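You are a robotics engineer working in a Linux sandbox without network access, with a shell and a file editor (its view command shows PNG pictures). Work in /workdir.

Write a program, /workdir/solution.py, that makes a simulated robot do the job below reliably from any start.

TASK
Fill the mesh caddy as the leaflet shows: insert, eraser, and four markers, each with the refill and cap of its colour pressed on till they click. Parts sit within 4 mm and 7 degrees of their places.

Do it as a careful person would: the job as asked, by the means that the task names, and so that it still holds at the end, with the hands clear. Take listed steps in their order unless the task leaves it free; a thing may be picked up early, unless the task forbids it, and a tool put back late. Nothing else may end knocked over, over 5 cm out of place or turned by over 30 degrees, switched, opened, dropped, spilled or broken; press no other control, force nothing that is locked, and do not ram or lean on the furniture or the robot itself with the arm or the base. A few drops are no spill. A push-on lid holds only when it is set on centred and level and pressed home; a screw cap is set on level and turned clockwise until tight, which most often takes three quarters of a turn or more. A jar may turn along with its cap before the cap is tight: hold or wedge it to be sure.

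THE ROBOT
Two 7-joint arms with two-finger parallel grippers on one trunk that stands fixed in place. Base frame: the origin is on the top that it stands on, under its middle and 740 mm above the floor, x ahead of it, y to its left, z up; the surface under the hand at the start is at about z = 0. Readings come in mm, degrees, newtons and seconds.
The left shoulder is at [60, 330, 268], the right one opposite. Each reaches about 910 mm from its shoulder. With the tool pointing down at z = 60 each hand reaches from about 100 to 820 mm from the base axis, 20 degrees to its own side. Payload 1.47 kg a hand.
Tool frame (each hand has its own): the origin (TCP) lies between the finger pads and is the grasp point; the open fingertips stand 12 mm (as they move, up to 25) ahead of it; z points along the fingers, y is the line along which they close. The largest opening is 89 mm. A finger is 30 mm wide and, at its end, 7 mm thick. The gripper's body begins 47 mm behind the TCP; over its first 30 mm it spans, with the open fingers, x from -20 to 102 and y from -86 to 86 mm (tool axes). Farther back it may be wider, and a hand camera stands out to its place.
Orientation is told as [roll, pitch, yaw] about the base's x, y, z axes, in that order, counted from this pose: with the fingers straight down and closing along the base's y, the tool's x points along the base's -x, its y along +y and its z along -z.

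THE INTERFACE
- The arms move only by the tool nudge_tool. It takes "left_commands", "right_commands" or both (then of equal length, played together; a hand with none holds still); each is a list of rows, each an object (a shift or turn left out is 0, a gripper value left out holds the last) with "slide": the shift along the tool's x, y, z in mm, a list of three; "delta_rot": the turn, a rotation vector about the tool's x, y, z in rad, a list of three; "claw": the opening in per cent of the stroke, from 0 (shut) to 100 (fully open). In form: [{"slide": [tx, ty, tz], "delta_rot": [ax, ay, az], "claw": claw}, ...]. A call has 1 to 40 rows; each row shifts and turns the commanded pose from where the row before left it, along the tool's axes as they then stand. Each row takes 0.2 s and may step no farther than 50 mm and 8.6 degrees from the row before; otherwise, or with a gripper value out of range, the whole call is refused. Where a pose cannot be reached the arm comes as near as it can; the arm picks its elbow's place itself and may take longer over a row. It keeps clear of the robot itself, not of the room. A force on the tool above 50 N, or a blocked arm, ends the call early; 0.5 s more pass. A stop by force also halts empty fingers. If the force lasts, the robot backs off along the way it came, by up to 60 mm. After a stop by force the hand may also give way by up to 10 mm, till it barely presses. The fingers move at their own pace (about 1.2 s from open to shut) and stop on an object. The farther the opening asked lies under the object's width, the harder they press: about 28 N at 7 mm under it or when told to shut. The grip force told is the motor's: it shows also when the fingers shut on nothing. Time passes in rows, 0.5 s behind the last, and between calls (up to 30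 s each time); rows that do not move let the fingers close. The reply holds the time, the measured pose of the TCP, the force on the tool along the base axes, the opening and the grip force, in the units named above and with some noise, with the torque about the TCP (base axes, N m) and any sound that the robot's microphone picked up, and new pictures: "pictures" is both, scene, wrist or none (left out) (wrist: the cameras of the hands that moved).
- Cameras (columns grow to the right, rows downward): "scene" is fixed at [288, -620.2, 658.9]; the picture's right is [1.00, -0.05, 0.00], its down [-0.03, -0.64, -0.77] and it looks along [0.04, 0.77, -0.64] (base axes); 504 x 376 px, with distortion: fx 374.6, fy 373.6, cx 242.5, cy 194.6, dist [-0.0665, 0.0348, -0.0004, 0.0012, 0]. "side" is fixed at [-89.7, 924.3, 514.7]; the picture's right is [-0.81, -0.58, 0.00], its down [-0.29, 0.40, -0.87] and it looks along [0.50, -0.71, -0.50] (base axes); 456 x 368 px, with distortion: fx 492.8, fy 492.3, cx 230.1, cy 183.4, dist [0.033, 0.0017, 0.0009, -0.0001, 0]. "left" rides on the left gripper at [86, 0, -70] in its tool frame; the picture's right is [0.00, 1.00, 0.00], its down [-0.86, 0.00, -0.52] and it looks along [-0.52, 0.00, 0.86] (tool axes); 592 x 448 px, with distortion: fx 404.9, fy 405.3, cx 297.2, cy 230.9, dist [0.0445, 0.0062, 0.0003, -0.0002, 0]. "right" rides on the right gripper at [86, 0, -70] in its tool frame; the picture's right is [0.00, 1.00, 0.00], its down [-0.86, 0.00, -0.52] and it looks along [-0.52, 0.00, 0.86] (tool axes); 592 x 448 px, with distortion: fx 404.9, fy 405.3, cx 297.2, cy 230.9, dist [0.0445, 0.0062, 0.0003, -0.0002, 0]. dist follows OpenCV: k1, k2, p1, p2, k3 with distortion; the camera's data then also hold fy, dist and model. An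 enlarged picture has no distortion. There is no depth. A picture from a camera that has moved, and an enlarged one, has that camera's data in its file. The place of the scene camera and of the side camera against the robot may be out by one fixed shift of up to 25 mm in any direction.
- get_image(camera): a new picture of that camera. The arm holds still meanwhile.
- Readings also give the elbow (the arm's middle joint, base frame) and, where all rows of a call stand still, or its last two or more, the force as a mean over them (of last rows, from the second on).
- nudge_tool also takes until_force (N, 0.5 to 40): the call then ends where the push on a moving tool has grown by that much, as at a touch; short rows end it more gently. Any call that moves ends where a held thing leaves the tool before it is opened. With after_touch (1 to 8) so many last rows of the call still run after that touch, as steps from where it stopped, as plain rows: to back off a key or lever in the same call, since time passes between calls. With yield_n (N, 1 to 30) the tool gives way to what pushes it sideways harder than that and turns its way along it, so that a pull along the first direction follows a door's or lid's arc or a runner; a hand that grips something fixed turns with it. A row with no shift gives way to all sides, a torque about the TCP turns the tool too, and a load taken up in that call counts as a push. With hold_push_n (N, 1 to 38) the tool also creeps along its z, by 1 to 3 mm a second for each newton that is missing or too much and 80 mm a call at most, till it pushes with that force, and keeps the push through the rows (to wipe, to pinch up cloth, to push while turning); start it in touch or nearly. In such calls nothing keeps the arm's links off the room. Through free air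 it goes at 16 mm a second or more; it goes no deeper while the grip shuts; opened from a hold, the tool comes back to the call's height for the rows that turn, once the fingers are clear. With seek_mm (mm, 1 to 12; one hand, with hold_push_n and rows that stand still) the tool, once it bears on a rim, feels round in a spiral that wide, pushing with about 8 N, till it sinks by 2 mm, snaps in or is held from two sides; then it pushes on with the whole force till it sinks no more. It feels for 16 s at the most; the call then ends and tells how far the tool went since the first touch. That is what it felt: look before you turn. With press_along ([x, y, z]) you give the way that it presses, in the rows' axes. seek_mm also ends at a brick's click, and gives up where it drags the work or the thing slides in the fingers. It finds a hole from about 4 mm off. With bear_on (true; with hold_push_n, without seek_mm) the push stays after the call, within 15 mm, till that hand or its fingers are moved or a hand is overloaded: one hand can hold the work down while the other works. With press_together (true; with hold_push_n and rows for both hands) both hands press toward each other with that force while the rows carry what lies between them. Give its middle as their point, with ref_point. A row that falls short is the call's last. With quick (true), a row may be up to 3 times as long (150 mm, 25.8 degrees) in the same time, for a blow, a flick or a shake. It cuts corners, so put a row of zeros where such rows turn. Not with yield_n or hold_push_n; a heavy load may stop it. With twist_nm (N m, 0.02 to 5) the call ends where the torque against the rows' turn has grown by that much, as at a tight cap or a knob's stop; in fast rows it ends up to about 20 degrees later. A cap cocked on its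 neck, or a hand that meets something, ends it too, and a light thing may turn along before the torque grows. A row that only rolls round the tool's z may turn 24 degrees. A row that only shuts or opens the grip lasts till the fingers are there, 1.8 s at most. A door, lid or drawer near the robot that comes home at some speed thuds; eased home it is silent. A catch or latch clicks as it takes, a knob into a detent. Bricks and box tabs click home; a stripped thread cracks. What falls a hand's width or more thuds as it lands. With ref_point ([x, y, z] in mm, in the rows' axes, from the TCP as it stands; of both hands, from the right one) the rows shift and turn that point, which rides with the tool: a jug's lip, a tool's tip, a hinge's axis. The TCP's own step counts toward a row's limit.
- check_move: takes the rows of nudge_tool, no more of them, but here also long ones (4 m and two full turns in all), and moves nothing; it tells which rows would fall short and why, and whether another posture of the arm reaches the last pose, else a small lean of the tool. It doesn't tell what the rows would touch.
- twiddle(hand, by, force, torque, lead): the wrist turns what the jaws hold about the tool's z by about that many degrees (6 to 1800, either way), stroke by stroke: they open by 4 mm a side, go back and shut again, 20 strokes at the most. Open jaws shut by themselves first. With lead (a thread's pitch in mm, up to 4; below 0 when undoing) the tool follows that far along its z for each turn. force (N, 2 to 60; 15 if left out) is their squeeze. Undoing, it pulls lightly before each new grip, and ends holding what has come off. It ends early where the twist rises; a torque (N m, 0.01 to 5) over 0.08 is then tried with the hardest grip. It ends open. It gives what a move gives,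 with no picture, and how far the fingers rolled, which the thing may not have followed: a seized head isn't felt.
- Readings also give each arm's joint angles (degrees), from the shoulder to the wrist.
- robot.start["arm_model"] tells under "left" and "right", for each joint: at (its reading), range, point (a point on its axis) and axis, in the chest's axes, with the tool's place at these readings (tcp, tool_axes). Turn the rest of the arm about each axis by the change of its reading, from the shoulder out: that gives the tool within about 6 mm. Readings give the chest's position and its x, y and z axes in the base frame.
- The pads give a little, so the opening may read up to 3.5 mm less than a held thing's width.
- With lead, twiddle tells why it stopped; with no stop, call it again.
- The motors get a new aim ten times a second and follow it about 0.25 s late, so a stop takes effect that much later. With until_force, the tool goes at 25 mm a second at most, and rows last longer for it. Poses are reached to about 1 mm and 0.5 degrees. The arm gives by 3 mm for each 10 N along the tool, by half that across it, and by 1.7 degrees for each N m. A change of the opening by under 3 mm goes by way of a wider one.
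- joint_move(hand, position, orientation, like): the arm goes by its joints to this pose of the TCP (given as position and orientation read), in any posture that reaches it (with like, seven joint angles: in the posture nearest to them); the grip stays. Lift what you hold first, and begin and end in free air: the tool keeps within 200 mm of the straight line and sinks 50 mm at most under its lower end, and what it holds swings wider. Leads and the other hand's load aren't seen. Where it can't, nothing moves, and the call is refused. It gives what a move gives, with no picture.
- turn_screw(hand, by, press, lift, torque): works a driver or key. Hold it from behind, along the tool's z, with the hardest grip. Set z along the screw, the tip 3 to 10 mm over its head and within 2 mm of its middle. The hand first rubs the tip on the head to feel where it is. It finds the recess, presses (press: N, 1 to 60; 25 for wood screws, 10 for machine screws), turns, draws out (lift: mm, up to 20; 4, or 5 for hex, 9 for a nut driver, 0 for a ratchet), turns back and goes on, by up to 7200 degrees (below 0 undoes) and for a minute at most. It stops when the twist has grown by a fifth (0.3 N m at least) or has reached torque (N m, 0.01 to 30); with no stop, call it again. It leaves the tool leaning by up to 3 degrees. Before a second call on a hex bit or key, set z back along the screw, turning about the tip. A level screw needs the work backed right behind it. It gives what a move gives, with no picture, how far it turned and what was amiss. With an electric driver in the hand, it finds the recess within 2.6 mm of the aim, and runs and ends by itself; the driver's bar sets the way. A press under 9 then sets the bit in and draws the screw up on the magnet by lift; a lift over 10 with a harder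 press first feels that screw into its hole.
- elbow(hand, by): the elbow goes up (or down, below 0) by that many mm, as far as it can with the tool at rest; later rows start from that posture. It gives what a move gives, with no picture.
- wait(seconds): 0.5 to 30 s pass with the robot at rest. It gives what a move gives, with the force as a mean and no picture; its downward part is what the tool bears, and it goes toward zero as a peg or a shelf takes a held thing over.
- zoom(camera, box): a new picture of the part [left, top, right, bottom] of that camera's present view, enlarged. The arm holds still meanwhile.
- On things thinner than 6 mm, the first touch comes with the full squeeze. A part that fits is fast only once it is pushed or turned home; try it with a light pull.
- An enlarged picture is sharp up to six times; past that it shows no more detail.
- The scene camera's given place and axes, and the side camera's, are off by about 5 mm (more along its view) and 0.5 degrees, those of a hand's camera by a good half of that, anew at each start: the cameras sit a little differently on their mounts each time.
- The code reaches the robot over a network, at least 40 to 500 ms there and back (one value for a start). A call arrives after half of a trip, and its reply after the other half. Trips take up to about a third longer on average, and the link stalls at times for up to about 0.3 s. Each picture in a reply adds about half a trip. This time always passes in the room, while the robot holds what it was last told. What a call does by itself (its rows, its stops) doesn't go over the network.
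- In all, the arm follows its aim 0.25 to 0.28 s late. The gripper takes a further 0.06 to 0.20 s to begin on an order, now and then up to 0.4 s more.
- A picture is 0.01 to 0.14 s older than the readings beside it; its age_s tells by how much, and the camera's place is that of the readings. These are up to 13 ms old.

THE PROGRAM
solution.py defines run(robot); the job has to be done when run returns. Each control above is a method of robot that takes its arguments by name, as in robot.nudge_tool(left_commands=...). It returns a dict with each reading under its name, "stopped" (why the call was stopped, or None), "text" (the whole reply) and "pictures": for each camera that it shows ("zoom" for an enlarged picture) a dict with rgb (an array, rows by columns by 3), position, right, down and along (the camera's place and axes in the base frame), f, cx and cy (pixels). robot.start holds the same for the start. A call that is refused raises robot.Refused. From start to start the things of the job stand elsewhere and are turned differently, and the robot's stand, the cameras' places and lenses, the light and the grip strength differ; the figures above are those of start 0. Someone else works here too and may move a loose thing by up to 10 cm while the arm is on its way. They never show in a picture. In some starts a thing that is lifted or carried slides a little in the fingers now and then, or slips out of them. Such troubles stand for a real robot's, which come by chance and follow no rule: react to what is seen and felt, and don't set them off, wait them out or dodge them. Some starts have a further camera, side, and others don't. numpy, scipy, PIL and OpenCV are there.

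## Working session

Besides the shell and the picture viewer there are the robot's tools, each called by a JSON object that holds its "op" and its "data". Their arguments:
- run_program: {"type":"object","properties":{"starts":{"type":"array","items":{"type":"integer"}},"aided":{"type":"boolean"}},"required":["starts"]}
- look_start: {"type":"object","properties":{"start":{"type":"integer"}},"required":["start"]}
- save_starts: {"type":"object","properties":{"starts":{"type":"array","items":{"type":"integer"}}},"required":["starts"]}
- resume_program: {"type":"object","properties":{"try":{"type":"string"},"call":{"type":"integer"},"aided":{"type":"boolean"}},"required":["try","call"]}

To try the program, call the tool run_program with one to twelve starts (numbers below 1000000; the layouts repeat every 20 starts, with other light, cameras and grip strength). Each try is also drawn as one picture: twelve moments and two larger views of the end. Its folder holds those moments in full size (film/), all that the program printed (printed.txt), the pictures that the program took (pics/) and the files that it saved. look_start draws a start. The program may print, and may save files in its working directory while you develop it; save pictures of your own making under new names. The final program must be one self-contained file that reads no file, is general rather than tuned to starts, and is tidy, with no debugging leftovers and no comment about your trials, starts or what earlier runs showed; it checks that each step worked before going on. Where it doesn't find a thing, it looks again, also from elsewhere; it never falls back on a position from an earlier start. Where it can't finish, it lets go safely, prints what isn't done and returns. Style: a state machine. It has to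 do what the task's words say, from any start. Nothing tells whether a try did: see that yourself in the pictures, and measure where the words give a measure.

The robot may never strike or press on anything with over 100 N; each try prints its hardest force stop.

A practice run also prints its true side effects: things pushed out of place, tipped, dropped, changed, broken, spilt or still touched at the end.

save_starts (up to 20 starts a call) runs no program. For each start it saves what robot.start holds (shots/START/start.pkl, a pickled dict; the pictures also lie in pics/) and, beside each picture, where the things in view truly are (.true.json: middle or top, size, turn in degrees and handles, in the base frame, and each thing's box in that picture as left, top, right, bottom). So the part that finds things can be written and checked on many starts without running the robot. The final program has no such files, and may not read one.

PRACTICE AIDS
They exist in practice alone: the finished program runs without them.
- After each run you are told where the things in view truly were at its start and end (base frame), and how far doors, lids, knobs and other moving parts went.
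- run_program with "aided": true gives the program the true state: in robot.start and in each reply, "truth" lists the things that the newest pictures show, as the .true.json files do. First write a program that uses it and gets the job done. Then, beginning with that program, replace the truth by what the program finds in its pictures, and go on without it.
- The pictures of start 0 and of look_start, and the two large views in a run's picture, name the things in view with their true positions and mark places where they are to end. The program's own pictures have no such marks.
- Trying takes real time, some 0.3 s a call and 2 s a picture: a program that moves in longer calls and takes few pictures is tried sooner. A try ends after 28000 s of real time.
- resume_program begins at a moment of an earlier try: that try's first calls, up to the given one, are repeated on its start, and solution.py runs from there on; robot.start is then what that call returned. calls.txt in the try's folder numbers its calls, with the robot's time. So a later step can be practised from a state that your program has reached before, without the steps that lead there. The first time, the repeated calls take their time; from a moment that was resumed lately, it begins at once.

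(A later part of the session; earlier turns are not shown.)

```bash
cd /workdir && ls && cat build.sh && wc -l src/*.py
```

```text
__pycache__
an_moves.py
build.sh
cal1.py
cal_right0.npy
check.py
data.py
dev.py
dims.py
dry.py
dry2.py
ed.py
endcheck.py
explore_base.py
good_026.py
good_028.py
kin0.py
lib0.py
m1.py
m2.py
mkresume.py
mock.py
mont.py
mounts.pkl
pics
probe_base.py
rect.py
remix.py
rep.py
runs
shots
show.py
solution.py
src
src_028
start0
summ.py
t1.py
t10.py
t11.py
t12.py
t13.py
t14.py
t15.py
t16.py
t17.py
t18.py
t19.py
t2.py
t20.py
t21.py
t22.py
t23.py
t24.py
t25.py
t26.py
t27.py
t28.py
t29.py
t3.py
t4.py
t5.py
t6.py
t7.py
t8.py
t9.py
v
#!/bin/sh
cd /workdir; cat src/p1_geometry.py src/p2_vision.py src/p3_motion.py src/p4_desk.py src/p5_job.py "$@" > solution.py; python3 -m py_compile solution.py
   263 src/p1_geometry.py
   446 src/p2_vision.py
   391 src/p3_motion.py
   314 src/p4_desk.py
   579 src/p5_job.py
    26 src/x_collect.py
    19 src/x_drop.py
    97 src/x_log.py
    10 src/x_probe.py
    32 src/x_snap.py
  2177 total
```

```bash
cd /workdir && cat src/p1_geometry.py
```

```text
"""Fill the mesh caddy as its leaflet shows: insert, barrels, refills, caps, eraser.

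The parts are found with the hand cameras by fitting their known shapes to the
pictures. Every grasp and placing is picked from many candidates with a
collision model of the desk. A state machine works through the leaflet's steps
and checks each of them. Lengths are in mm, angles in degrees, and a pose is a
4 x 4 matrix in the base frame.
"""
from collections import namedtuple
from contextlib import suppress
from copy import copy
from itertools import product

import cv2
import numpy as np
from scipy.spatial.transform import Rotation

# ------------------------------------------------------------------ geometry

X, Y, Z = np.eye(3)
inverse = np.linalg.inv


def unit(vectors):
    return vectors / np.maximum(np.linalg.norm(vectors, axis=-1, keepdims=True), 1e-9)


def frame(position=(0, 0, 0), rotation=np.eye(3)):
    pose = np.eye(4)
    pose[:3, :3], pose[:3, 3] = rotation, position
    return pose


def turn(axis, degrees):
    return frame(rotation=cv2.Rodrigues(np.radians(degrees) * np.asarray(axis, float))[0])


def twist(step):
    """The pose made of a shift (first three) and a rotation vector (last three)."""
    return frame(step[:3]) @ turn(step[3:], 1)


def untwist(pose):
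    return np.r_[pose[:3, 3], Rotation.from_matrix(pose[:3, :3]).as_rotvec(degrees=True)]


def from_axes(position, *axes):
    return frame(position, Rotation.from_matrix(np.transpose(axes)).as_matrix())


def along(position, axis, side):
    """A pose with its z on `axis` and its x as near to `side` as can be."""
    y = unit(np.cross(axis, side))
    return from_axes(position, np.cross(y, axis), y, axis)


def apply(pose, points):
    """Carry points (n, 3) by a pose, or by each of a stack of poses."""
    return points @ np.swapaxes(pose[..., :3, :3], -1, -2) + pose[..., None, :3, 3]


def heading(degrees):
    return np.array([np.cos(np.radians(degrees)), np.sin(np.radians(degrees)), 0])


# -------------------------------------------------------------------- shapes

class Piece:
    """A convex prism with rounded corners; `profile` lists (height, inset) from below.

    With `wall` it is a tube of that thickness, though it still hides what is in it.
    """

    def __init__(self, length, width, radius, profile, tinted=True, at=(0, 0), wall=np.inf):
        self.tinted, self.radius, self.wall = tinted, radius, wall
        self.low, self.high = profile[0][0], profile[-1][0]
        self.centre = np.array([*at, (self.low + self.high) / 2])
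        self.core = np.array([length / 2 - radius, width / 2 - radius])
        angles = np.radians(np.arange(3.75, 360, 7.5))
        rim = np.c_[np.cos(angles), np.sin(angles)]
        self.vertices = np.vstack([
            np.c_[at + np.sign(rim) * self.core + rim * (radius - inset), np.full(len(rim), z)]
            for z, inset in profile])

    def distance(self, points):
        offset = np.abs(points - self.centre)
        x, y = offset[..., 0] - self.core[0], offset[..., 1] - self.core[1]
        flat = (np.hypot(np.maximum(x, 0), np.maximum(y, 0))
                + np.minimum(np.maximum(x, y), 0) - self.radius)
        flat = np.maximum(flat, -flat - self.wall)
        z = offset[..., 2] - (self.high - self.low) / 2
        return (np.hypot(np.maximum(flat, 0), np.maximum(z, 0))
                + np.minimum(np.maximum(flat, z), 0))

    def entry(self, origin, rays):
        """How far each ray runs before it meets the piece; infinite where it misses."""
        origin, rays = origin - self.centre, rays + 1e-9
        half = np.r_[self.core + self.radius, (self.high - self.low) / 2]
        near = ((-np.sign(rays) * half - origin) / rays).max(-1)
        far = ((np.sign(rays) * half - origin) / rays).min(-1)
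        if not self.core.any():
            pace = np.sum(rays[:, :2] ** 2, -1)
            middle = -rays[:, :2] @ origin[:2] / pace
            square = middle ** 2 - (origin[:2] @ origin[:2] - self.radius ** 2) / pace
            chord = np.sign(square) * np.sqrt(np.abs(square))
            near, far = np.maximum(near, middle - chord), np.minimum(far, middle + chord)
        return np.where((near <= far) & (far > 0), near, np.inf)


def drum(radius, profile, tinted=True, at=(0, 0)):
    return Piece(2 * radius, 2 * radius, radius, profile, tinted, at)


def block(length, width, low, high, radius=0.1, tinted=True, at=(0, 0)):
    return Piece(length, width, radius, [(low, 0), (high, 0)], tinted, at)


def basket(length, width, rim, y):
    """A mesh wall under a round wire."""
    profile = [(3, 1.5), (rim - 1.5, 0), (rim - 0.4, 0.4), (rim, 1.5)]
    return Piece(length, width, 6.5, profile, at=(0, y), wall=3)


# The leaflet's colours from left to right, seen from the tray, and the holes for them.
COLOURS = ('black', 'red', 'blue', 'green')
HOLE_PITCH = 36
HOLES = HOLE_PITCH * np.array([-1.5, -0.5, 0.5, 1.5])
CADDY_FLOOR, CADDY_RIM, TRAY_RIM = 4, 44.4, 18.4
COMPARTMENT_Y, TRAY_Y = 32.4, -29.5
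INSERT_HEIGHT, ERASER_HEIGHT, CAP_HEIGHT = 52, 32, 45
BARREL_SHOULDER, BARREL_LENGTH, REFILL_COLLAR = 85.3, 95.2, 66.2
RACK_FLOOR, RACK_HEIGHT, RACK_PITCH = 4, 36, 42

# Each shape stands on z = 0. Its tinted pieces have the colour by which it is seen.
SHAPES = {
    'caddy': [block(160, 123, 1, 3),
              basket(159, 55, CADDY_RIM, COMPARTMENT_Y), basket(121.6, 62, TRAY_RIM, TRAY_Y)],
    'insert': [block(150, 46, 0, INSERT_HEIGHT - 0.01, tinted=False)]
    + [drum(11.6, [(INSERT_HEIGHT, 0)], at=(x, 0)) for x in HOLES],
    'eraser': [block(108, 48, 0, 9.9, 2, tinted=False),
               Piece(110, 50, 3.6, [(9.9, 0), (28.6, 0), (30.4, 0.8), (31.2, 2.5), (ERASER_HEIGHT, 8)])],
    'barrel': [drum(10.25, [(0, 4.3), (1.3, 1.3), (4.3, 0), (14.2, 0)]),
               drum(10.25, [(14.2, 0), (73.3, 0)], tinted=False),
               drum(10.25, [(73.3, 0), (BARREL_SHOULDER, 0)]),
               drum(8.5, [(BARREL_SHOULDER, 0), (94.6, 0), (BARREL_LENGTH, 0.6)])],
    'refill': [drum(5.9, [(0, 1.8), (1.8, 0), (REFILL_COLLAR, 0)]),
               drum(8.3, [(REFILL_COLLAR, 0), (76, 0), (85.7, 5.3)], tinted=False),
               drum(2.5, [(85.7, 0), (91, 0), (93.5, 1)])],
    'cap': [drum(11.15, [(0, 0), (43, 0), (CAP_HEIGHT, 2)])],
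    'rack': [block(170, 44, 0, RACK_HEIGHT - 0.01, tinted=False),
             block(170, 44, RACK_HEIGHT, RACK_HEIGHT)],
    'leaflet': [block(420, 300, -100, -0.01, tinted=False, at=(0, 150)),
                block(420, 300, 0, 0, at=(0, 150))],
}
ROUND = ('barrel', 'refill', 'cap')
CAP_FLIPPED = frame(CAP_HEIGHT * Z) @ turn(X, 180)
# The colour of the pieces that are not tinted.
SECOND_COLOUR = {'insert': 'slate', 'barrel': 'white', 'refill': 'white', 'eraser': 'black'}


class Thing:
    """A shape with a colour and, once it has been seen, a pose."""

    def __init__(self, kind, colour=None, pose=None, pieces=None):
        self.kind, self.colour, self.pose = kind, colour, pose
        self.pieces = pieces or SHAPES[kind]
        self.name = f'{colour} {kind}' if kind in ROUND else kind
        self.vertices = np.vstack([piece.vertices for piece in self.pieces])
        low, high = self.vertices.min(0), self.vertices.max(0)
        self.middle, self.size = (low + high) / 2, high - low

    def at(self, pose):
        return Thing(self.kind, self.colour, pose, self.pieces)

    def looks(self):
        """The thing as it is seen by each of its colours."""
        if self.kind not in SECOND_COLOUR:
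            return [self]
        pieces = [copy(piece) for piece in self.pieces]
        for piece in pieces:
            piece.tinted = not piece.tinted
        return [self, Thing(self.kind, SECOND_COLOUR[self.kind], self.pose, pieces)]

    def point(self, *local):
        return apply(self.pose, np.array([local], float))[0]

    @property
    def centre(self):
        return self.point(*self.middle)

    @property
    def axis(self):
        return self.pose[:3, 2]

    @property
    def upright(self):
        return self.axis[2] > 0.9

    def distance(self, points):
        local = (points - self.pose[:3, 3]) @ self.pose[:3, :3]
        return np.min([piece.distance(local) for piece in self.pieces], axis=0)

    def spheres(self, pose):
        """Rows of (x, y, z, radius) that fill the shape at that pose."""
        radius = self.size.min() / 2 if self.kind in ROUND else 10
        reach = np.maximum(self.size / 2 - radius, 0)
        ticks = [np.linspace(-r, r, int(np.ceil(r / radius)) + 1) for r in reach]
        grid = np.stack(np.meshgrid(*ticks), -1).reshape(-1, 3) + self.middle
        return np.c_[apply(pose, grid), np.full(len(grid), radius)]


def clearance(things, centres, radii, far=60):
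    """The least gap between spheres (..., n, 3) and the things, up to `far`."""
    gaps = np.full(centres.shape[:-1], float(far))
    radii = np.broadcast_to(radii, gaps.shape)
    for thing in things:
        reach = np.linalg.norm(thing.size) / 2 + far + radii
        near = np.einsum('...i,...i', *2 * [centres - thing.centre]) < reach ** 2
        if near.any():
            gaps[near] = np.minimum(gaps[near], thing.distance(centres[near]) - radii[near])
    return gaps.min(-1)


# ------------------------------------------------------------------- gripper

FULL_OPENING, PAD_HALF_WIDTH, BODY_SPHERES = 88.8, 15, 12
TOOL_DOWN = np.diag([-1., 1, -1, 1])
CAMERA_ON_TOOL = from_axes([86.3, 0, -70], Y, [-0.856, 0, -0.517], [-0.517, 0, 0.856])


def fingertip(opening):
    """How far the fingertips stand ahead of the TCP: they swing on a linkage."""
    return np.sqrt(55 ** 2 - (opening / 2 - 8.5) ** 2) - 29.7


def gripper_spheres(opening):
    """Rows of (x, y, z, radius) in the tool frame: both fingers, then body and camera."""
    tip, inner = fingertip(opening), opening / 2
    pivot = np.array([0, inner + 11.5, tip - 46, 8])
    knuckle = np.array([0, np.interp(opening, [21, 50, 89], [53, 64, 78]),
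                        np.interp(opening, [21, 50, 89], [-45, -51, -65]), 9])
    finger = [(x, inner + 3.75, tip - 3.75 - back, 3.75)
              for x in np.linspace(-11.5, 11.5, 5) for back in (0, 7, 14, 22, 31)]
    finger += [(x, inner + 8, tip - back, 5.5) for x in (-3, 3) for back in (13.5, 22, 30, 38)]
    finger += [pivot + [x, 0, 0, 0] for x in (-7, 7)]
    finger += list(np.linspace(pivot, knuckle, 5)[1:]) + [(knuckle + [0, 50, -80, 9]) / 2]
    finger = np.array(finger)
    body = [(0, y, z, 30) for y in (-25, 0, 25) for z in (-73, -100, -128)]
    body += [(-35, 0, -110, 26), (62, 0, -120, 16), (96, 0, -86, 29)]
    return np.vstack([finger, finger * [1, -1, 1, 1], body])


def fingers(tool, opening):
    """The two fingers with a rim around them, as they hide things from a camera."""
    tip, inner = fingertip(opening), opening / 2
    pieces = [piece for side in (-1, 1) for piece in (
        block(35, 11, tip - 60, tip + 2.5, at=(0, side * (inner + 4.5))),
        block(22, 12, tip - 60, tip - 6, at=(0, side * (inner + 12))))]
    return Thing('fingers', 'black', tool, pieces)


class Trouble(Exception):
    """A step did not go as planned."""
```

```bash
cd /workdir && cat src/p2_vision.py
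```

```text
# -------------------------------------------------------------------- vision

TINTED = 0.35
# The parts of an outline that have to lie on edges in a picture.
LOST, FOUND, SURE = 0.45, 0.6, 0.8
# The part of an outline that has to be in sight to judge a thing by it.
SEEN = 0.4
# How far a fit may move a thing along and about the axes.
ON_DESK = np.array([30, 30, 0.01, 0.01, 0.01, 30])
NEARLY_STILL = np.array([2, 2, 0.01, 0.01, 0.01, 2])
SEATED = np.array([2, 2, 0.01, 0.01, 0.01, 0.2])
LYING_STILL = np.array([4, 4, 1, 0.01, 0.01, 4])
JUST_SEATED = np.array([2, 2, 2, 2, 2, 1])
GRIPPED = np.array([0.15, 0.15, 0.15, 0.15, 0.15, 0.01])
SLIDING = np.array([3, 0.3, 3, 0.3, 3, 0.01])
FIXED, FREE = np.full(6, 0.01), np.full(6, 10.)
MOUNT_SPREAD = np.array([3, 3, 6, 0.35, 0.35, 0.35])
# Further starts for a fit, which may otherwise cling to a false edge close by.
AROUND = np.array([frame(3 * heading(yaw)) for yaw in range(0, 360, 45)])

Outline = namedtuple('Outline', 'points normals signs share')
Match = namedtuple('Match', 'support share')


def tint(rgb, colour):
    """How strongly pixels show a colour: about 0 for the desk, over TINTED for a part."""
    red, green, blue = np.moveaxis(rgb, -1, 0)
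    high, low = np.maximum(np.maximum(red, green), blue), np.minimum(np.minimum(red, green), blue)
    if colour == 'black':
        return -0.8 * np.log(high + 0.03) - 1.5 * np.maximum((high - low) / (high + 0.2) - 0.1, 0)
    if colour == 'white':
        return 1.6 * np.log(low + 0.03)
    if colour == 'slate':
        return 5 * (blue - red) * (low > 0.75 * high)
    lead = {'red': 1.4 * (red - np.maximum(green, blue)),
            'green': 2 * np.minimum(green - red, 2 * (green - blue)),
            'blue': 1.4 * (blue - np.maximum(red, green)),
            'yellow': np.minimum(red, green) - blue}
    return np.maximum(lead[colour], 0) / (high + 0.1)


def sample(image, pixels):
    pixels = pixels.astype(np.float32)
    return cv2.remap(image, pixels[..., 0], pixels[..., 1], cv2.INTER_LINEAR,
                     borderMode=cv2.BORDER_REPLICATE)


class View:
    """A picture of a hand's camera, without distortion and with the desk's grey as 1."""

    def __init__(self, picture, hand):
        self.hand = hand
        self.reported = from_axes(*(picture[key] for key in ('position', 'right', 'down', 'along')))
        self.tool = self.reported @ inverse(CAMERA_ON_TOOL)
        self.fingers = fingers(self.tool, hand.opening)
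        self.load = hand.load and hand.load.at(self.tool @ hand.hold)
        self.focal, self.centre = picture['f'], np.array([picture['cx'], picture['cy']])
        rgb = picture['rgb'].astype(np.float32)
        self.size = np.array(rgb.shape[1::-1])
        some = rgb[::4, ::4].reshape(-1, 3)
        greys = some[(np.ptp(some, axis=1) < 0.3 * some.max(1)) & (some.max(1) > 70)]
        grey = np.median(greys, 0) if len(greys) else np.full(3, 130, np.float32)
        self.rgb = cv2.GaussianBlur(rgb / grey, (0, 0), 0.7)
        self.tints = {}

    @property
    def pose(self):
        return self.reported @ self.hand.mount

    def project(self, points):
        pose = self.pose
        local = (points - pose[:3, 3]) @ pose[:3, :3]
        return self.centre + self.focal * local[..., :2] / np.maximum(local[..., 2:], 1)

    def rays(self, pixels):
        local = np.c_[(pixels - self.centre) / self.focal, np.ones(len(pixels))]
        return unit(local) @ self.pose[:3, :3].T

    def contains(self, pixels, border=0):
        return np.all((pixels >= border) & (pixels <= self.size - 1 - border), -1)

    def tint(self, colour):
        if colour not in self.tints:
            self.tints[colour] = tint(self.rgb, colour)
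        return self.tints[colour]

    def cast(self, pixels, things):
        """The pieces of the things and the hand, and how far each pixel's ray runs to each."""
        origin, rays = self.pose[:3, 3], self.rays(pixels)
        pieces, depths = [], []
        for thing in filter(None, dict.fromkeys([*things, self.fingers, self.load])):
            offset = thing.centre - origin
            if offset @ offset - np.max(rays @ offset, initial=0) ** 2 < thing.size @ thing.size / 4:
                turned = thing.pose[:3, :3]
                for piece in thing.pieces:
                    pieces.append((thing, piece))
                    depths.append(piece.entry((origin - thing.pose[:3, 3]) @ turned, rays @ turned))
        return pieces, np.reshape(depths, (len(pieces), len(pixels)))

    def rim(self, thing, piece):
        """Points on the contour of a piece, in its own frame, and its normals in the picture."""
        pixels = self.project(apply(thing.pose, piece.vertices))
        hull = cv2.convexHull(pixels.astype(np.float32), returnPoints=False)[:, 0]
        hull = np.r_[hull, hull[0]]
        sides = np.diff(pixels[hull], axis=0)
        arc = np.r_[0, np.cumsum(np.linalg.norm(sides, axis=1))]
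        marks = np.linspace(0, arc[-1], int(np.clip(arc[-1] / 3, 16, 200)), endpoint=False)
        points = np.transpose([np.interp(marks, arc, column) for column in piece.vertices[hull].T])
        tangents = unit(sides[np.minimum(np.searchsorted(arc, marks, 'right'), len(sides)) - 1])
        return points, tangents[:, ::-1] * [1, -1]

    def outline(self, thing, others):
        """Where the thing's colour ends in this view, as far as that can be seen."""
        rims = [self.rim(thing, piece) for piece in thing.pieces]
        points, normals = (np.vstack(part) for part in zip(*rims))
        owners = np.repeat(np.arange(len(rims)), [len(rim[0]) for rim in rims])
        tinted = np.array([piece.tinted for piece in thing.pieces])[owners]
        world = apply(thing.pose, points)
        pixels, ranges = self.project(world), np.linalg.norm(world - self.pose[:3, 3], axis=1)
        pieces, depths = self.cast(np.vstack([pixels - 1.5 * normals, pixels + 3 * normals]),
                                   [thing, *others])
        own = np.array([owner is thing for owner, _ in pieces] + [False])
        alike = np.array([piece.tinted and owner.colour == thing.colour
                          for owner, piece in pieces] + [False])
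        inside, outside = np.split(np.vstack([depths, np.full(2 * len(points), 1e6)]), 2, axis=1)
        if not own.any():
            return Outline(points[:0], normals[:0], owners[:0], 0)
        each = np.arange(len(points))
        surface = np.minimum(inside[owners, each], ranges + 3)
        inside[owners, each] = outside[owners, each] = np.inf
        beside = np.where(own[:, None], outside, np.inf).argmin(0)
        beside_alike = alike[beside] & np.isfinite(outside[beside, each])
        edge = (inside[own].min(0) >= surface - 0.001) & (tinted != beside_alike)
        seen = (edge & self.contains(pixels, 4) & (inside[~own].min(0) >= surface - 1)
                & (outside[~own].min(0) >= ranges - 3) & (tinted != alike[outside.argmin(0)]))
        return Outline(points[seen], normals[seen], np.where(tinted, 1, -1)[seen],
                       seen.sum() / max(edge.sum(), 1))

    def edges(self, thing, outline, reach):
        """Look along the outline's normals for the edge: its pixels, and where there is one."""
        steps = np.arange(-reach - 3, reach + 4)
        pixels = self.project(apply(thing.pose, outline.points))
        outward = outline.normals * outline.signs[:, None]
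        profiles = sample(self.rgb, pixels[:, None] + steps[:, None] * outward[:, None])
        tints = tint(profiles, thing.colour)
        slopes = np.linalg.norm(profiles[:, 2:] - profiles[:, :-2], axis=-1)[:, 1:-1]
        falls = (tints[:, :-6] - tints[:, 6:] > 0.15) | (tints[:, 1:-5] - tints[:, 5:-1] > 0.15)
        before, here, after = slopes[:, :-2], slopes[:, 1:-1], slopes[:, 2:]
        faintest = 0 if thing.kind == 'insert' else 0.15      # light falls on the walls of its holes
        peaks = falls & (tints[:, 1:-5] > faintest) & (here >= before) & (here > after)
        strength = peaks * np.sqrt(here) / (1 + (steps[3:-3] / reach) ** 2)
        best = np.arange(len(pixels)), strength.argmax(1)
        bend = np.minimum(before[best] - 2 * here[best] + after[best], -1e-6)
        offsets = steps[3:-3][best[1]] + np.clip((before - after)[best] / (2 * bend), -1, 1)
        return pixels + offsets[:, None] * outward, peaks[best]

    def match(self, thing, others, allowed=1.8, skip=0):
        """The part of the visible outline that lies on edges, and the part that is visible.

        What is less than `skip` above or below the thing's middle does not count.
        """
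        outline = self.outline(thing, others)
        counts = np.abs(outline.points[:, 2] - thing.middle[2]) >= skip
        if counts.sum() < 10:
            return Match(0, 0)
        pixels, found = self.edges(thing, outline, int(allowed) + 1)
        misses = np.linalg.norm(pixels - self.project(apply(thing.pose, outline.points)), axis=1)
        return Match(np.mean(found * np.exp(-(misses / allowed) ** 4), where=counts), outline.share)

    def reaches(self, thing, doubt):
        """How many pixels to search in each round of a fit that starts `doubt` mm off."""
        scale = self.focal / np.linalg.norm(thing.centre - self.pose[:3, 3])
        return np.geomspace(max(doubt * scale, 4), 3, 4).round().astype(int).tolist() + [3]


def levers(points, pulls, pose):
    """How shifts along and turns about the axes of a pose move points along `pulls`."""
    return np.c_[pulls @ pose[:3, :3], np.radians(np.cross(points - pose[:3, 3], pulls)) @ pose[:3, :3]]


def fit(looks, views, others, reaches, spread=ON_DESK, pivot=None, hand=None):
    """Move a thing until the outlines of its looks lie on the edges that the views show.

    `spread` tells how far it may move along and about the axes of the base,
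    or those of `pivot`. With `hand`, the mount of its camera is fitted too.
    """
    spreads = np.r_[spread, MOUNT_SPREAD if hand else FIXED]
    moved = np.r_[np.zeros(6), untwist(hand.mount) if hand else np.zeros(6)]
    for reach in reaches:
        about = frame(looks[0].centre) if pivot is None else pivot
        rows, misses, weights = [np.zeros((0, len(spreads)))], [[]], [[]]
        for view, look in product(views, looks):
            outline = view.outline(look, others)
            if len(outline.points) < 10:
                continue
            pixels, found = view.edges(look, outline, reach)
            world, normals = apply(look.pose, outline.points[found]), outline.normals[found]
            here = view.project(world)
            pulls = np.transpose([np.sum((view.project(world + 0.01 * axis) - here) * normals, 1)
                                  for axis in np.eye(3)]) / 0.01
            rows.append(np.c_[levers(world, pulls, about), -levers(world, pulls, view.pose) * (view.hand is hand)])
            misses.append(np.sum((pixels[found] - here) * normals, 1))
            weights.append(np.full(len(world), min(60 / len(found), 2)))
        rows, misses, weights = np.vstack(rows), np.concatenate(misses), np.concatenate(weights)
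        step = np.zeros(len(spreads))
        for scale in np.geomspace(reach, max(0.15 * reach, 0.6), 5):
            weighted = rows.T * weights / (1 + ((misses - rows @ step) / scale) ** 2) ** 2
            step = np.linalg.solve(weighted @ rows + np.diag(spreads ** -2.),
                                   weighted @ misses - moved / spreads ** 2)
        moved += step
        for look in looks:
            look.pose = about @ twist(step[:6]) @ inverse(about) @ look.pose
        if hand:
            hand.mount = hand.mount @ twist(step[6:])


def resting_poses(thing):
    """The ways in which a loose thing can rest on the desk, all over the origin."""
    if thing.kind not in ROUND:
        return np.array([turn(Z, yaw) for yaw in range(0, 360 if thing.kind == 'caddy' else 180, 6)])
    slope = 1.7 if thing.kind == 'refill' else 0
    lying = frame([0, 0, thing.pieces[0].radius]) @ turn(Y, 90 - slope)
    upright = frame([0, 0, RACK_FLOOR if thing.kind == 'refill' else 0])
    return np.array([upright] + [turn(Z, yaw) @ lying for yaw in range(0, 360, 8)])


def likeness(view, thing, poses):
    """A quick score for many poses: the colour within the tinted pieces, less that around them."""
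    inner, outer = [], []
    for piece in thing.pieces:
        if piece.tinted:
            probes = piece.vertices[::6]
            if piece.core.any():
                corners = piece.vertices[6::12].reshape(-1, 4, 3)[[0, -1]]
                probes = np.linspace(corners, np.roll(corners, 1, 1), 8)[:-1].reshape(-1, 3)
                probes = np.unique(probes, axis=0)
            spokes = probes - piece.centre
            inner.append(probes - 0.3 * np.clip(spokes, -14, 14) - 0.03 * spokes)
            outer.append(probes + 5 * unit(spokes * [1, 1, 0.5]) + 0.05 * spokes)
    colour = np.clip(view.tint(thing.colour), -TINTED, 1.5 * TINTED)
    pixels = [view.project(apply(poses, np.vstack(points))) for points in (inner, outer)]
    contrast = sample(colour, pixels[0]) - 0.7 * sample(colour, pixels[1])
    return np.mean(contrast * view.contains(pixels[1]), 1)


def patches(view, colour, others):
    """The middles and areas of the patches of a colour that no known thing accounts for.

    Shadows may join patches, so their strongest parts are listed as well.
    """
    tints = view.tint(colour).copy()
    rows, columns = np.nonzero(tints > TINTED)
    depths = view.cast(np.c_[columns, rows], [other for other in others if other.kind != 'rack'])[1]
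    tints[rows, columns] *= np.isinf(depths).all(0)
    found = np.zeros((0, 3))
    for level in np.multiply(TINTED, [1, 1.5, 2]):
        _, _, boxes, middles = cv2.connectedComponentsWithStats((tints > level).astype(np.uint8))
        new = np.all(np.linalg.norm(middles[1:, None] - found[:, :2], axis=-1) > 4, 1)
        found = np.vstack([found, np.c_[middles, boxes[:, cv2.CC_STAT_AREA]][1:][new]])
    return found[:, :2], found[:, 2]


def patch_poses(view, thing, others, rests):
    """For each patch of the thing's colour, the poses `rests` shifted to put a tinted piece on it."""
    middles, areas = patches(view, thing.colour, others)
    origin = view.pose[:3, 3]
    tinted = [piece for piece in thing.pieces if piece.tinted]
    anchors = np.array([piece.centre for piece in tinted])
    if thing.kind == 'caddy':
        anchors = np.mgrid[-20:21:10, -20:21:10, 12:13].reshape(3, -1).T
    anchors = apply(rests, anchors)
    sizes = np.sort([np.ptp(piece.vertices, axis=0) for piece in tinted])
    for area, ray in zip(areas, view.rays(middles)):
        extent = np.sqrt(area) * origin[2] / max(-ray[2], 0.01) / view.focal
        if 0.4 * sizes[:, 1].min() < extent < 1.8 * sizes.max() and ray[2] < -0.25:
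            spots = origin + ray * (anchors[..., 2:] - origin[2]) / ray[2]
            poses = np.repeat(rests, anchors.shape[1], 0)
            poses[:, :3, 3] += (spots - anchors).reshape(-1, 3)
            yield poses


def distinct(thing, poses, scores, count, apart=None):
    """The numbers of the best poses that differ from each other."""
    apart = apart or 0.2 * thing.size.max()
    corners = np.array([[0, 0, 0], thing.size / 2 * (Z if thing.kind in ROUND else X)])
    marks = apply(poses, corners + thing.middle)
    left, chosen = np.argsort(-scores), []
    while len(left) and len(chosen) < count:
        chosen.append(left[0])
        left = left[np.linalg.norm(marks[left] - marks[left[0]], axis=-1).max(1) > apart]
    return chosen


def confirm(thing, view, others, doubt):
    """Fit a copy of the thing to one view, allowing for the camera's error; return it and its match."""
    trial = thing.at(thing.pose)
    if len(view.outline(trial, others).points) < 10:
        return trial, Match(0, 0)
    depth = 0.3 if view.hand.calibrated else 4
    spread = np.array([doubt, doubt, depth, 0.01, 0.01, doubt])
    fit([trial], [view], others, view.reaches(trial, doubt), spread)
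    match = view.match(trial, others)
    ray = trial.centre - view.pose[:3, 3]
    trial.pose = frame(ray * (thing.centre - trial.centre)[2] / ray[2]) @ trial.pose
    return trial, match


def follow(thing, view, others):
    """Like confirm, but a poor match is tried again from other poses near by."""
    tries = [confirm(thing, view, others, 10)]
    if tries[0][1].share > SEEN and tries[0][1].support < SURE:
        poses = poses_around(thing, 15, 3, 15, 3)
        tries += [confirm(thing.at(poses[i]), view, others, 4)
                  for i in distinct(thing, poses, likeness(view, thing, poses), 2, 5)]
    return max(tries, key=lambda result: result[1].support * min(result[1].share, tries[0][1].share))


def find(thing, views, others, hints=(), company=()):
    """The thing's pose and how well the views bear it out, from 0 to 1.

    `hints` are poses to try first; `company` are things, posed in the thing's
    frame, that go with it.
    """
    def around(pose):
        rack = [Thing('rack', pose=pose @ frame(-RACK_FLOOR * Z))]
        return [*others, *(other.at(pose @ other.pose) for other in company),
                *(rack if thing.kind == 'refill' and pose[2, 2] > 0.9 else [])]

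    def weigh(leads):
        best, doubt = (None, 0), min(6 + 0.04 * thing.size.max(), 14)
        for rank, (_, view, pose) in enumerate(sorted(leads, key=lambda lead: -lead[0])):
            if rank >= (20 if best[1] > FOUND else 50):
                break
            trial, match = confirm(thing.at(pose), view, around(pose), doubt)
            if match.support > max(best[1] - 0.1, 0.4) and not overlaps(trial, others):
                supports, shares = np.transpose([
                    match if other is view else confirm(trial, other, around(trial.pose), doubt)[1]
                    for other in views])
                quality = supports @ shares / max(shares.sum(), 0.8 if thing.kind == 'cap' else 0.5)
                best = (trial.pose, quality) if quality > best[1] else best
        return best

    best = (None, 0)
    if len(hints):
        scores = np.array([likeness(view, thing, hints) for view in views])
        total = scores.sum(0)
        best = weigh([(total[i], view, hints[i]) for i in distinct(thing, hints, total, 5)
                      for view, score in zip(views, scores[:, i]) if score])
    if best[1] < FOUND and thing.colour != 'white':
        leads = []
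        for view in views:
            for poses in patch_poses(view, thing, others, resting_poses(thing)):
                scores = likeness(view, thing, poses)
                leads += [(scores[i], view, poses[i]) for i in {0, *distinct(thing, poses, scores, 4)}]
        best = weigh(leads)
    return best


def tumbled_poses(thing):
    """Poses of every slant over the origin, on the desk and on top of other things."""
    if thing.kind in ROUND:
        angles = product(range(0, 360, 12), range(0, 181, 15), [0])
    else:
        angles = product(range(0, 180, 10), (-30, -15, 0, 15, 30, 90), range(0, 180, 18))
    poses = np.array([turn(Z, yaw) @ turn(Y, pitch) @ turn(X, roll) for yaw, pitch, roll in angles])
    poses[:, 2, 3] = -apply(poses, thing.vertices)[..., 2].min(1)
    return np.vstack([frame(level * Z) @ poses for level in (0, 25, 50)])


def shaken(thing, poses, spread, random):
    """The poses, each shifted and turned about the thing's middle at random."""
    moves = np.tile(np.eye(4), (len(poses), 1, 1))
    moves[:, :3, 3], spins = random.normal(0, spread, (2, len(poses), 3))
    moves[:, :3, :3] = Rotation.from_rotvec(spins, degrees=True).as_matrix()
    return poses @ frame(thing.middle) @ moves @ frame(-thing.middle)


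def fit_looks(thing, views, others, spread):
    """Fit a thing by all its colours; return its pose and how well the views bear that out."""
    looks = thing.at(thing.pose).looks()
    fit(looks, views, others, views[0].reaches(thing, 8), spread)
    supports, shares = np.transpose([view.match(look, others) for view, look in product(views, looks)])
    sunk = apply(looks[0].pose, thing.vertices)[:, 2].min() < -5
    return looks[0].pose, 0 if sunk else supports @ shares / max(shares.sum(), 0.6 * len(looks))


def find_fallen(thing, views, others):
    """Like find, for a part that may lie in any way, also on top of other things."""
    looks, random = thing.looks(), np.random.default_rng(0)
    plain = min(looks, key=lambda look: look.colour == 'black')
    alike = [other for other in others if other.kind in ('leaflet', 'mast', 'column')
             or plain.colour in [look.colour for look in other.looks()]]
    tumbled, leads = tumbled_poses(thing), []

    def score(poses):
        return sum(likeness(view, look, poses) for view, look in product(views, looks))

    for view in views:
        for poses in patch_poses(view, plain, alike, tumbled):
            poses = poses[np.argsort(-likeness(view, plain, poses))[:200]]
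            leads.append((score(poses).max(), poses))
    tries = [(None, 0)]
    for _, poses in sorted(leads, key=lambda lead: -lead[0])[:6]:
        for spread in (8, 6, 4, 2):
            poses = poses[np.argsort(-score(poses))[:40]]
            poses = np.vstack([poses, shaken(thing, np.repeat(poses, 25, 0), spread, random)])
        pose = poses[score(poses).argmax()]
        for roll in range(0, 360, 180 if thing.kind in ROUND else 90):
            trial = thing.at(pose @ frame(thing.middle) @ turn(X, roll) @ frame(-thing.middle))
            # The insert has no upside down: its holes go right through.
            if thing.kind != 'insert' or trial.axis[2] > -0.5:
                tries.append(fit_looks(trial, views, others, FREE))
    return max(tries, key=lambda result: result[1])


def overlaps(thing, others):
    return any(other.distance(thing.centre) < 5 for other in others)


def leaflet_poses():
    """Where a leaflet may lean at the back of the desk, facing the robot."""
    return np.array([frame([x, y, 6]) @ turn(Z, yaw) @ turn(X, 60) for x in range(420, 640, 8)
                     for y in range(-320, 321, 16) for yaw in range(-104, -75, 4)])


def rack_poses(refill):
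    """Where the rack may be, given one refill that stands in it."""
    return np.array([frame(refill.centre * [1, 1, 0]) @ turn(Z, yaw) @ frame(slot * RACK_PITCH * X)
                     for slot in (0.5, 1.5) for yaw in range(0, 360, 3)])


def slot_poses(rack):
    return np.array([rack.pose @ frame([slot * RACK_PITCH, 0, RACK_FLOOR])
                     for slot in (-1.5, -0.5, 0.5, 1.5)])


def poses_around(thing, reach, step, swing, swing_step):
    """The thing's pose, shifted over the desk and turned about its middle."""
    shifts = np.mgrid[-reach:reach + 1:step, -reach:reach + 1:step, :1].reshape(3, -1).T
    turned = [frame(thing.centre) @ turn(Z, yaw) @ frame(-thing.centre) @ thing.pose
              for yaw in range(-swing, swing + 1, swing_step)]
    poses = np.repeat(turned, len(shifts), 0)
    poses[:, :3, 3] += np.tile(shifts, (len(turned), 1))
    return poses
```

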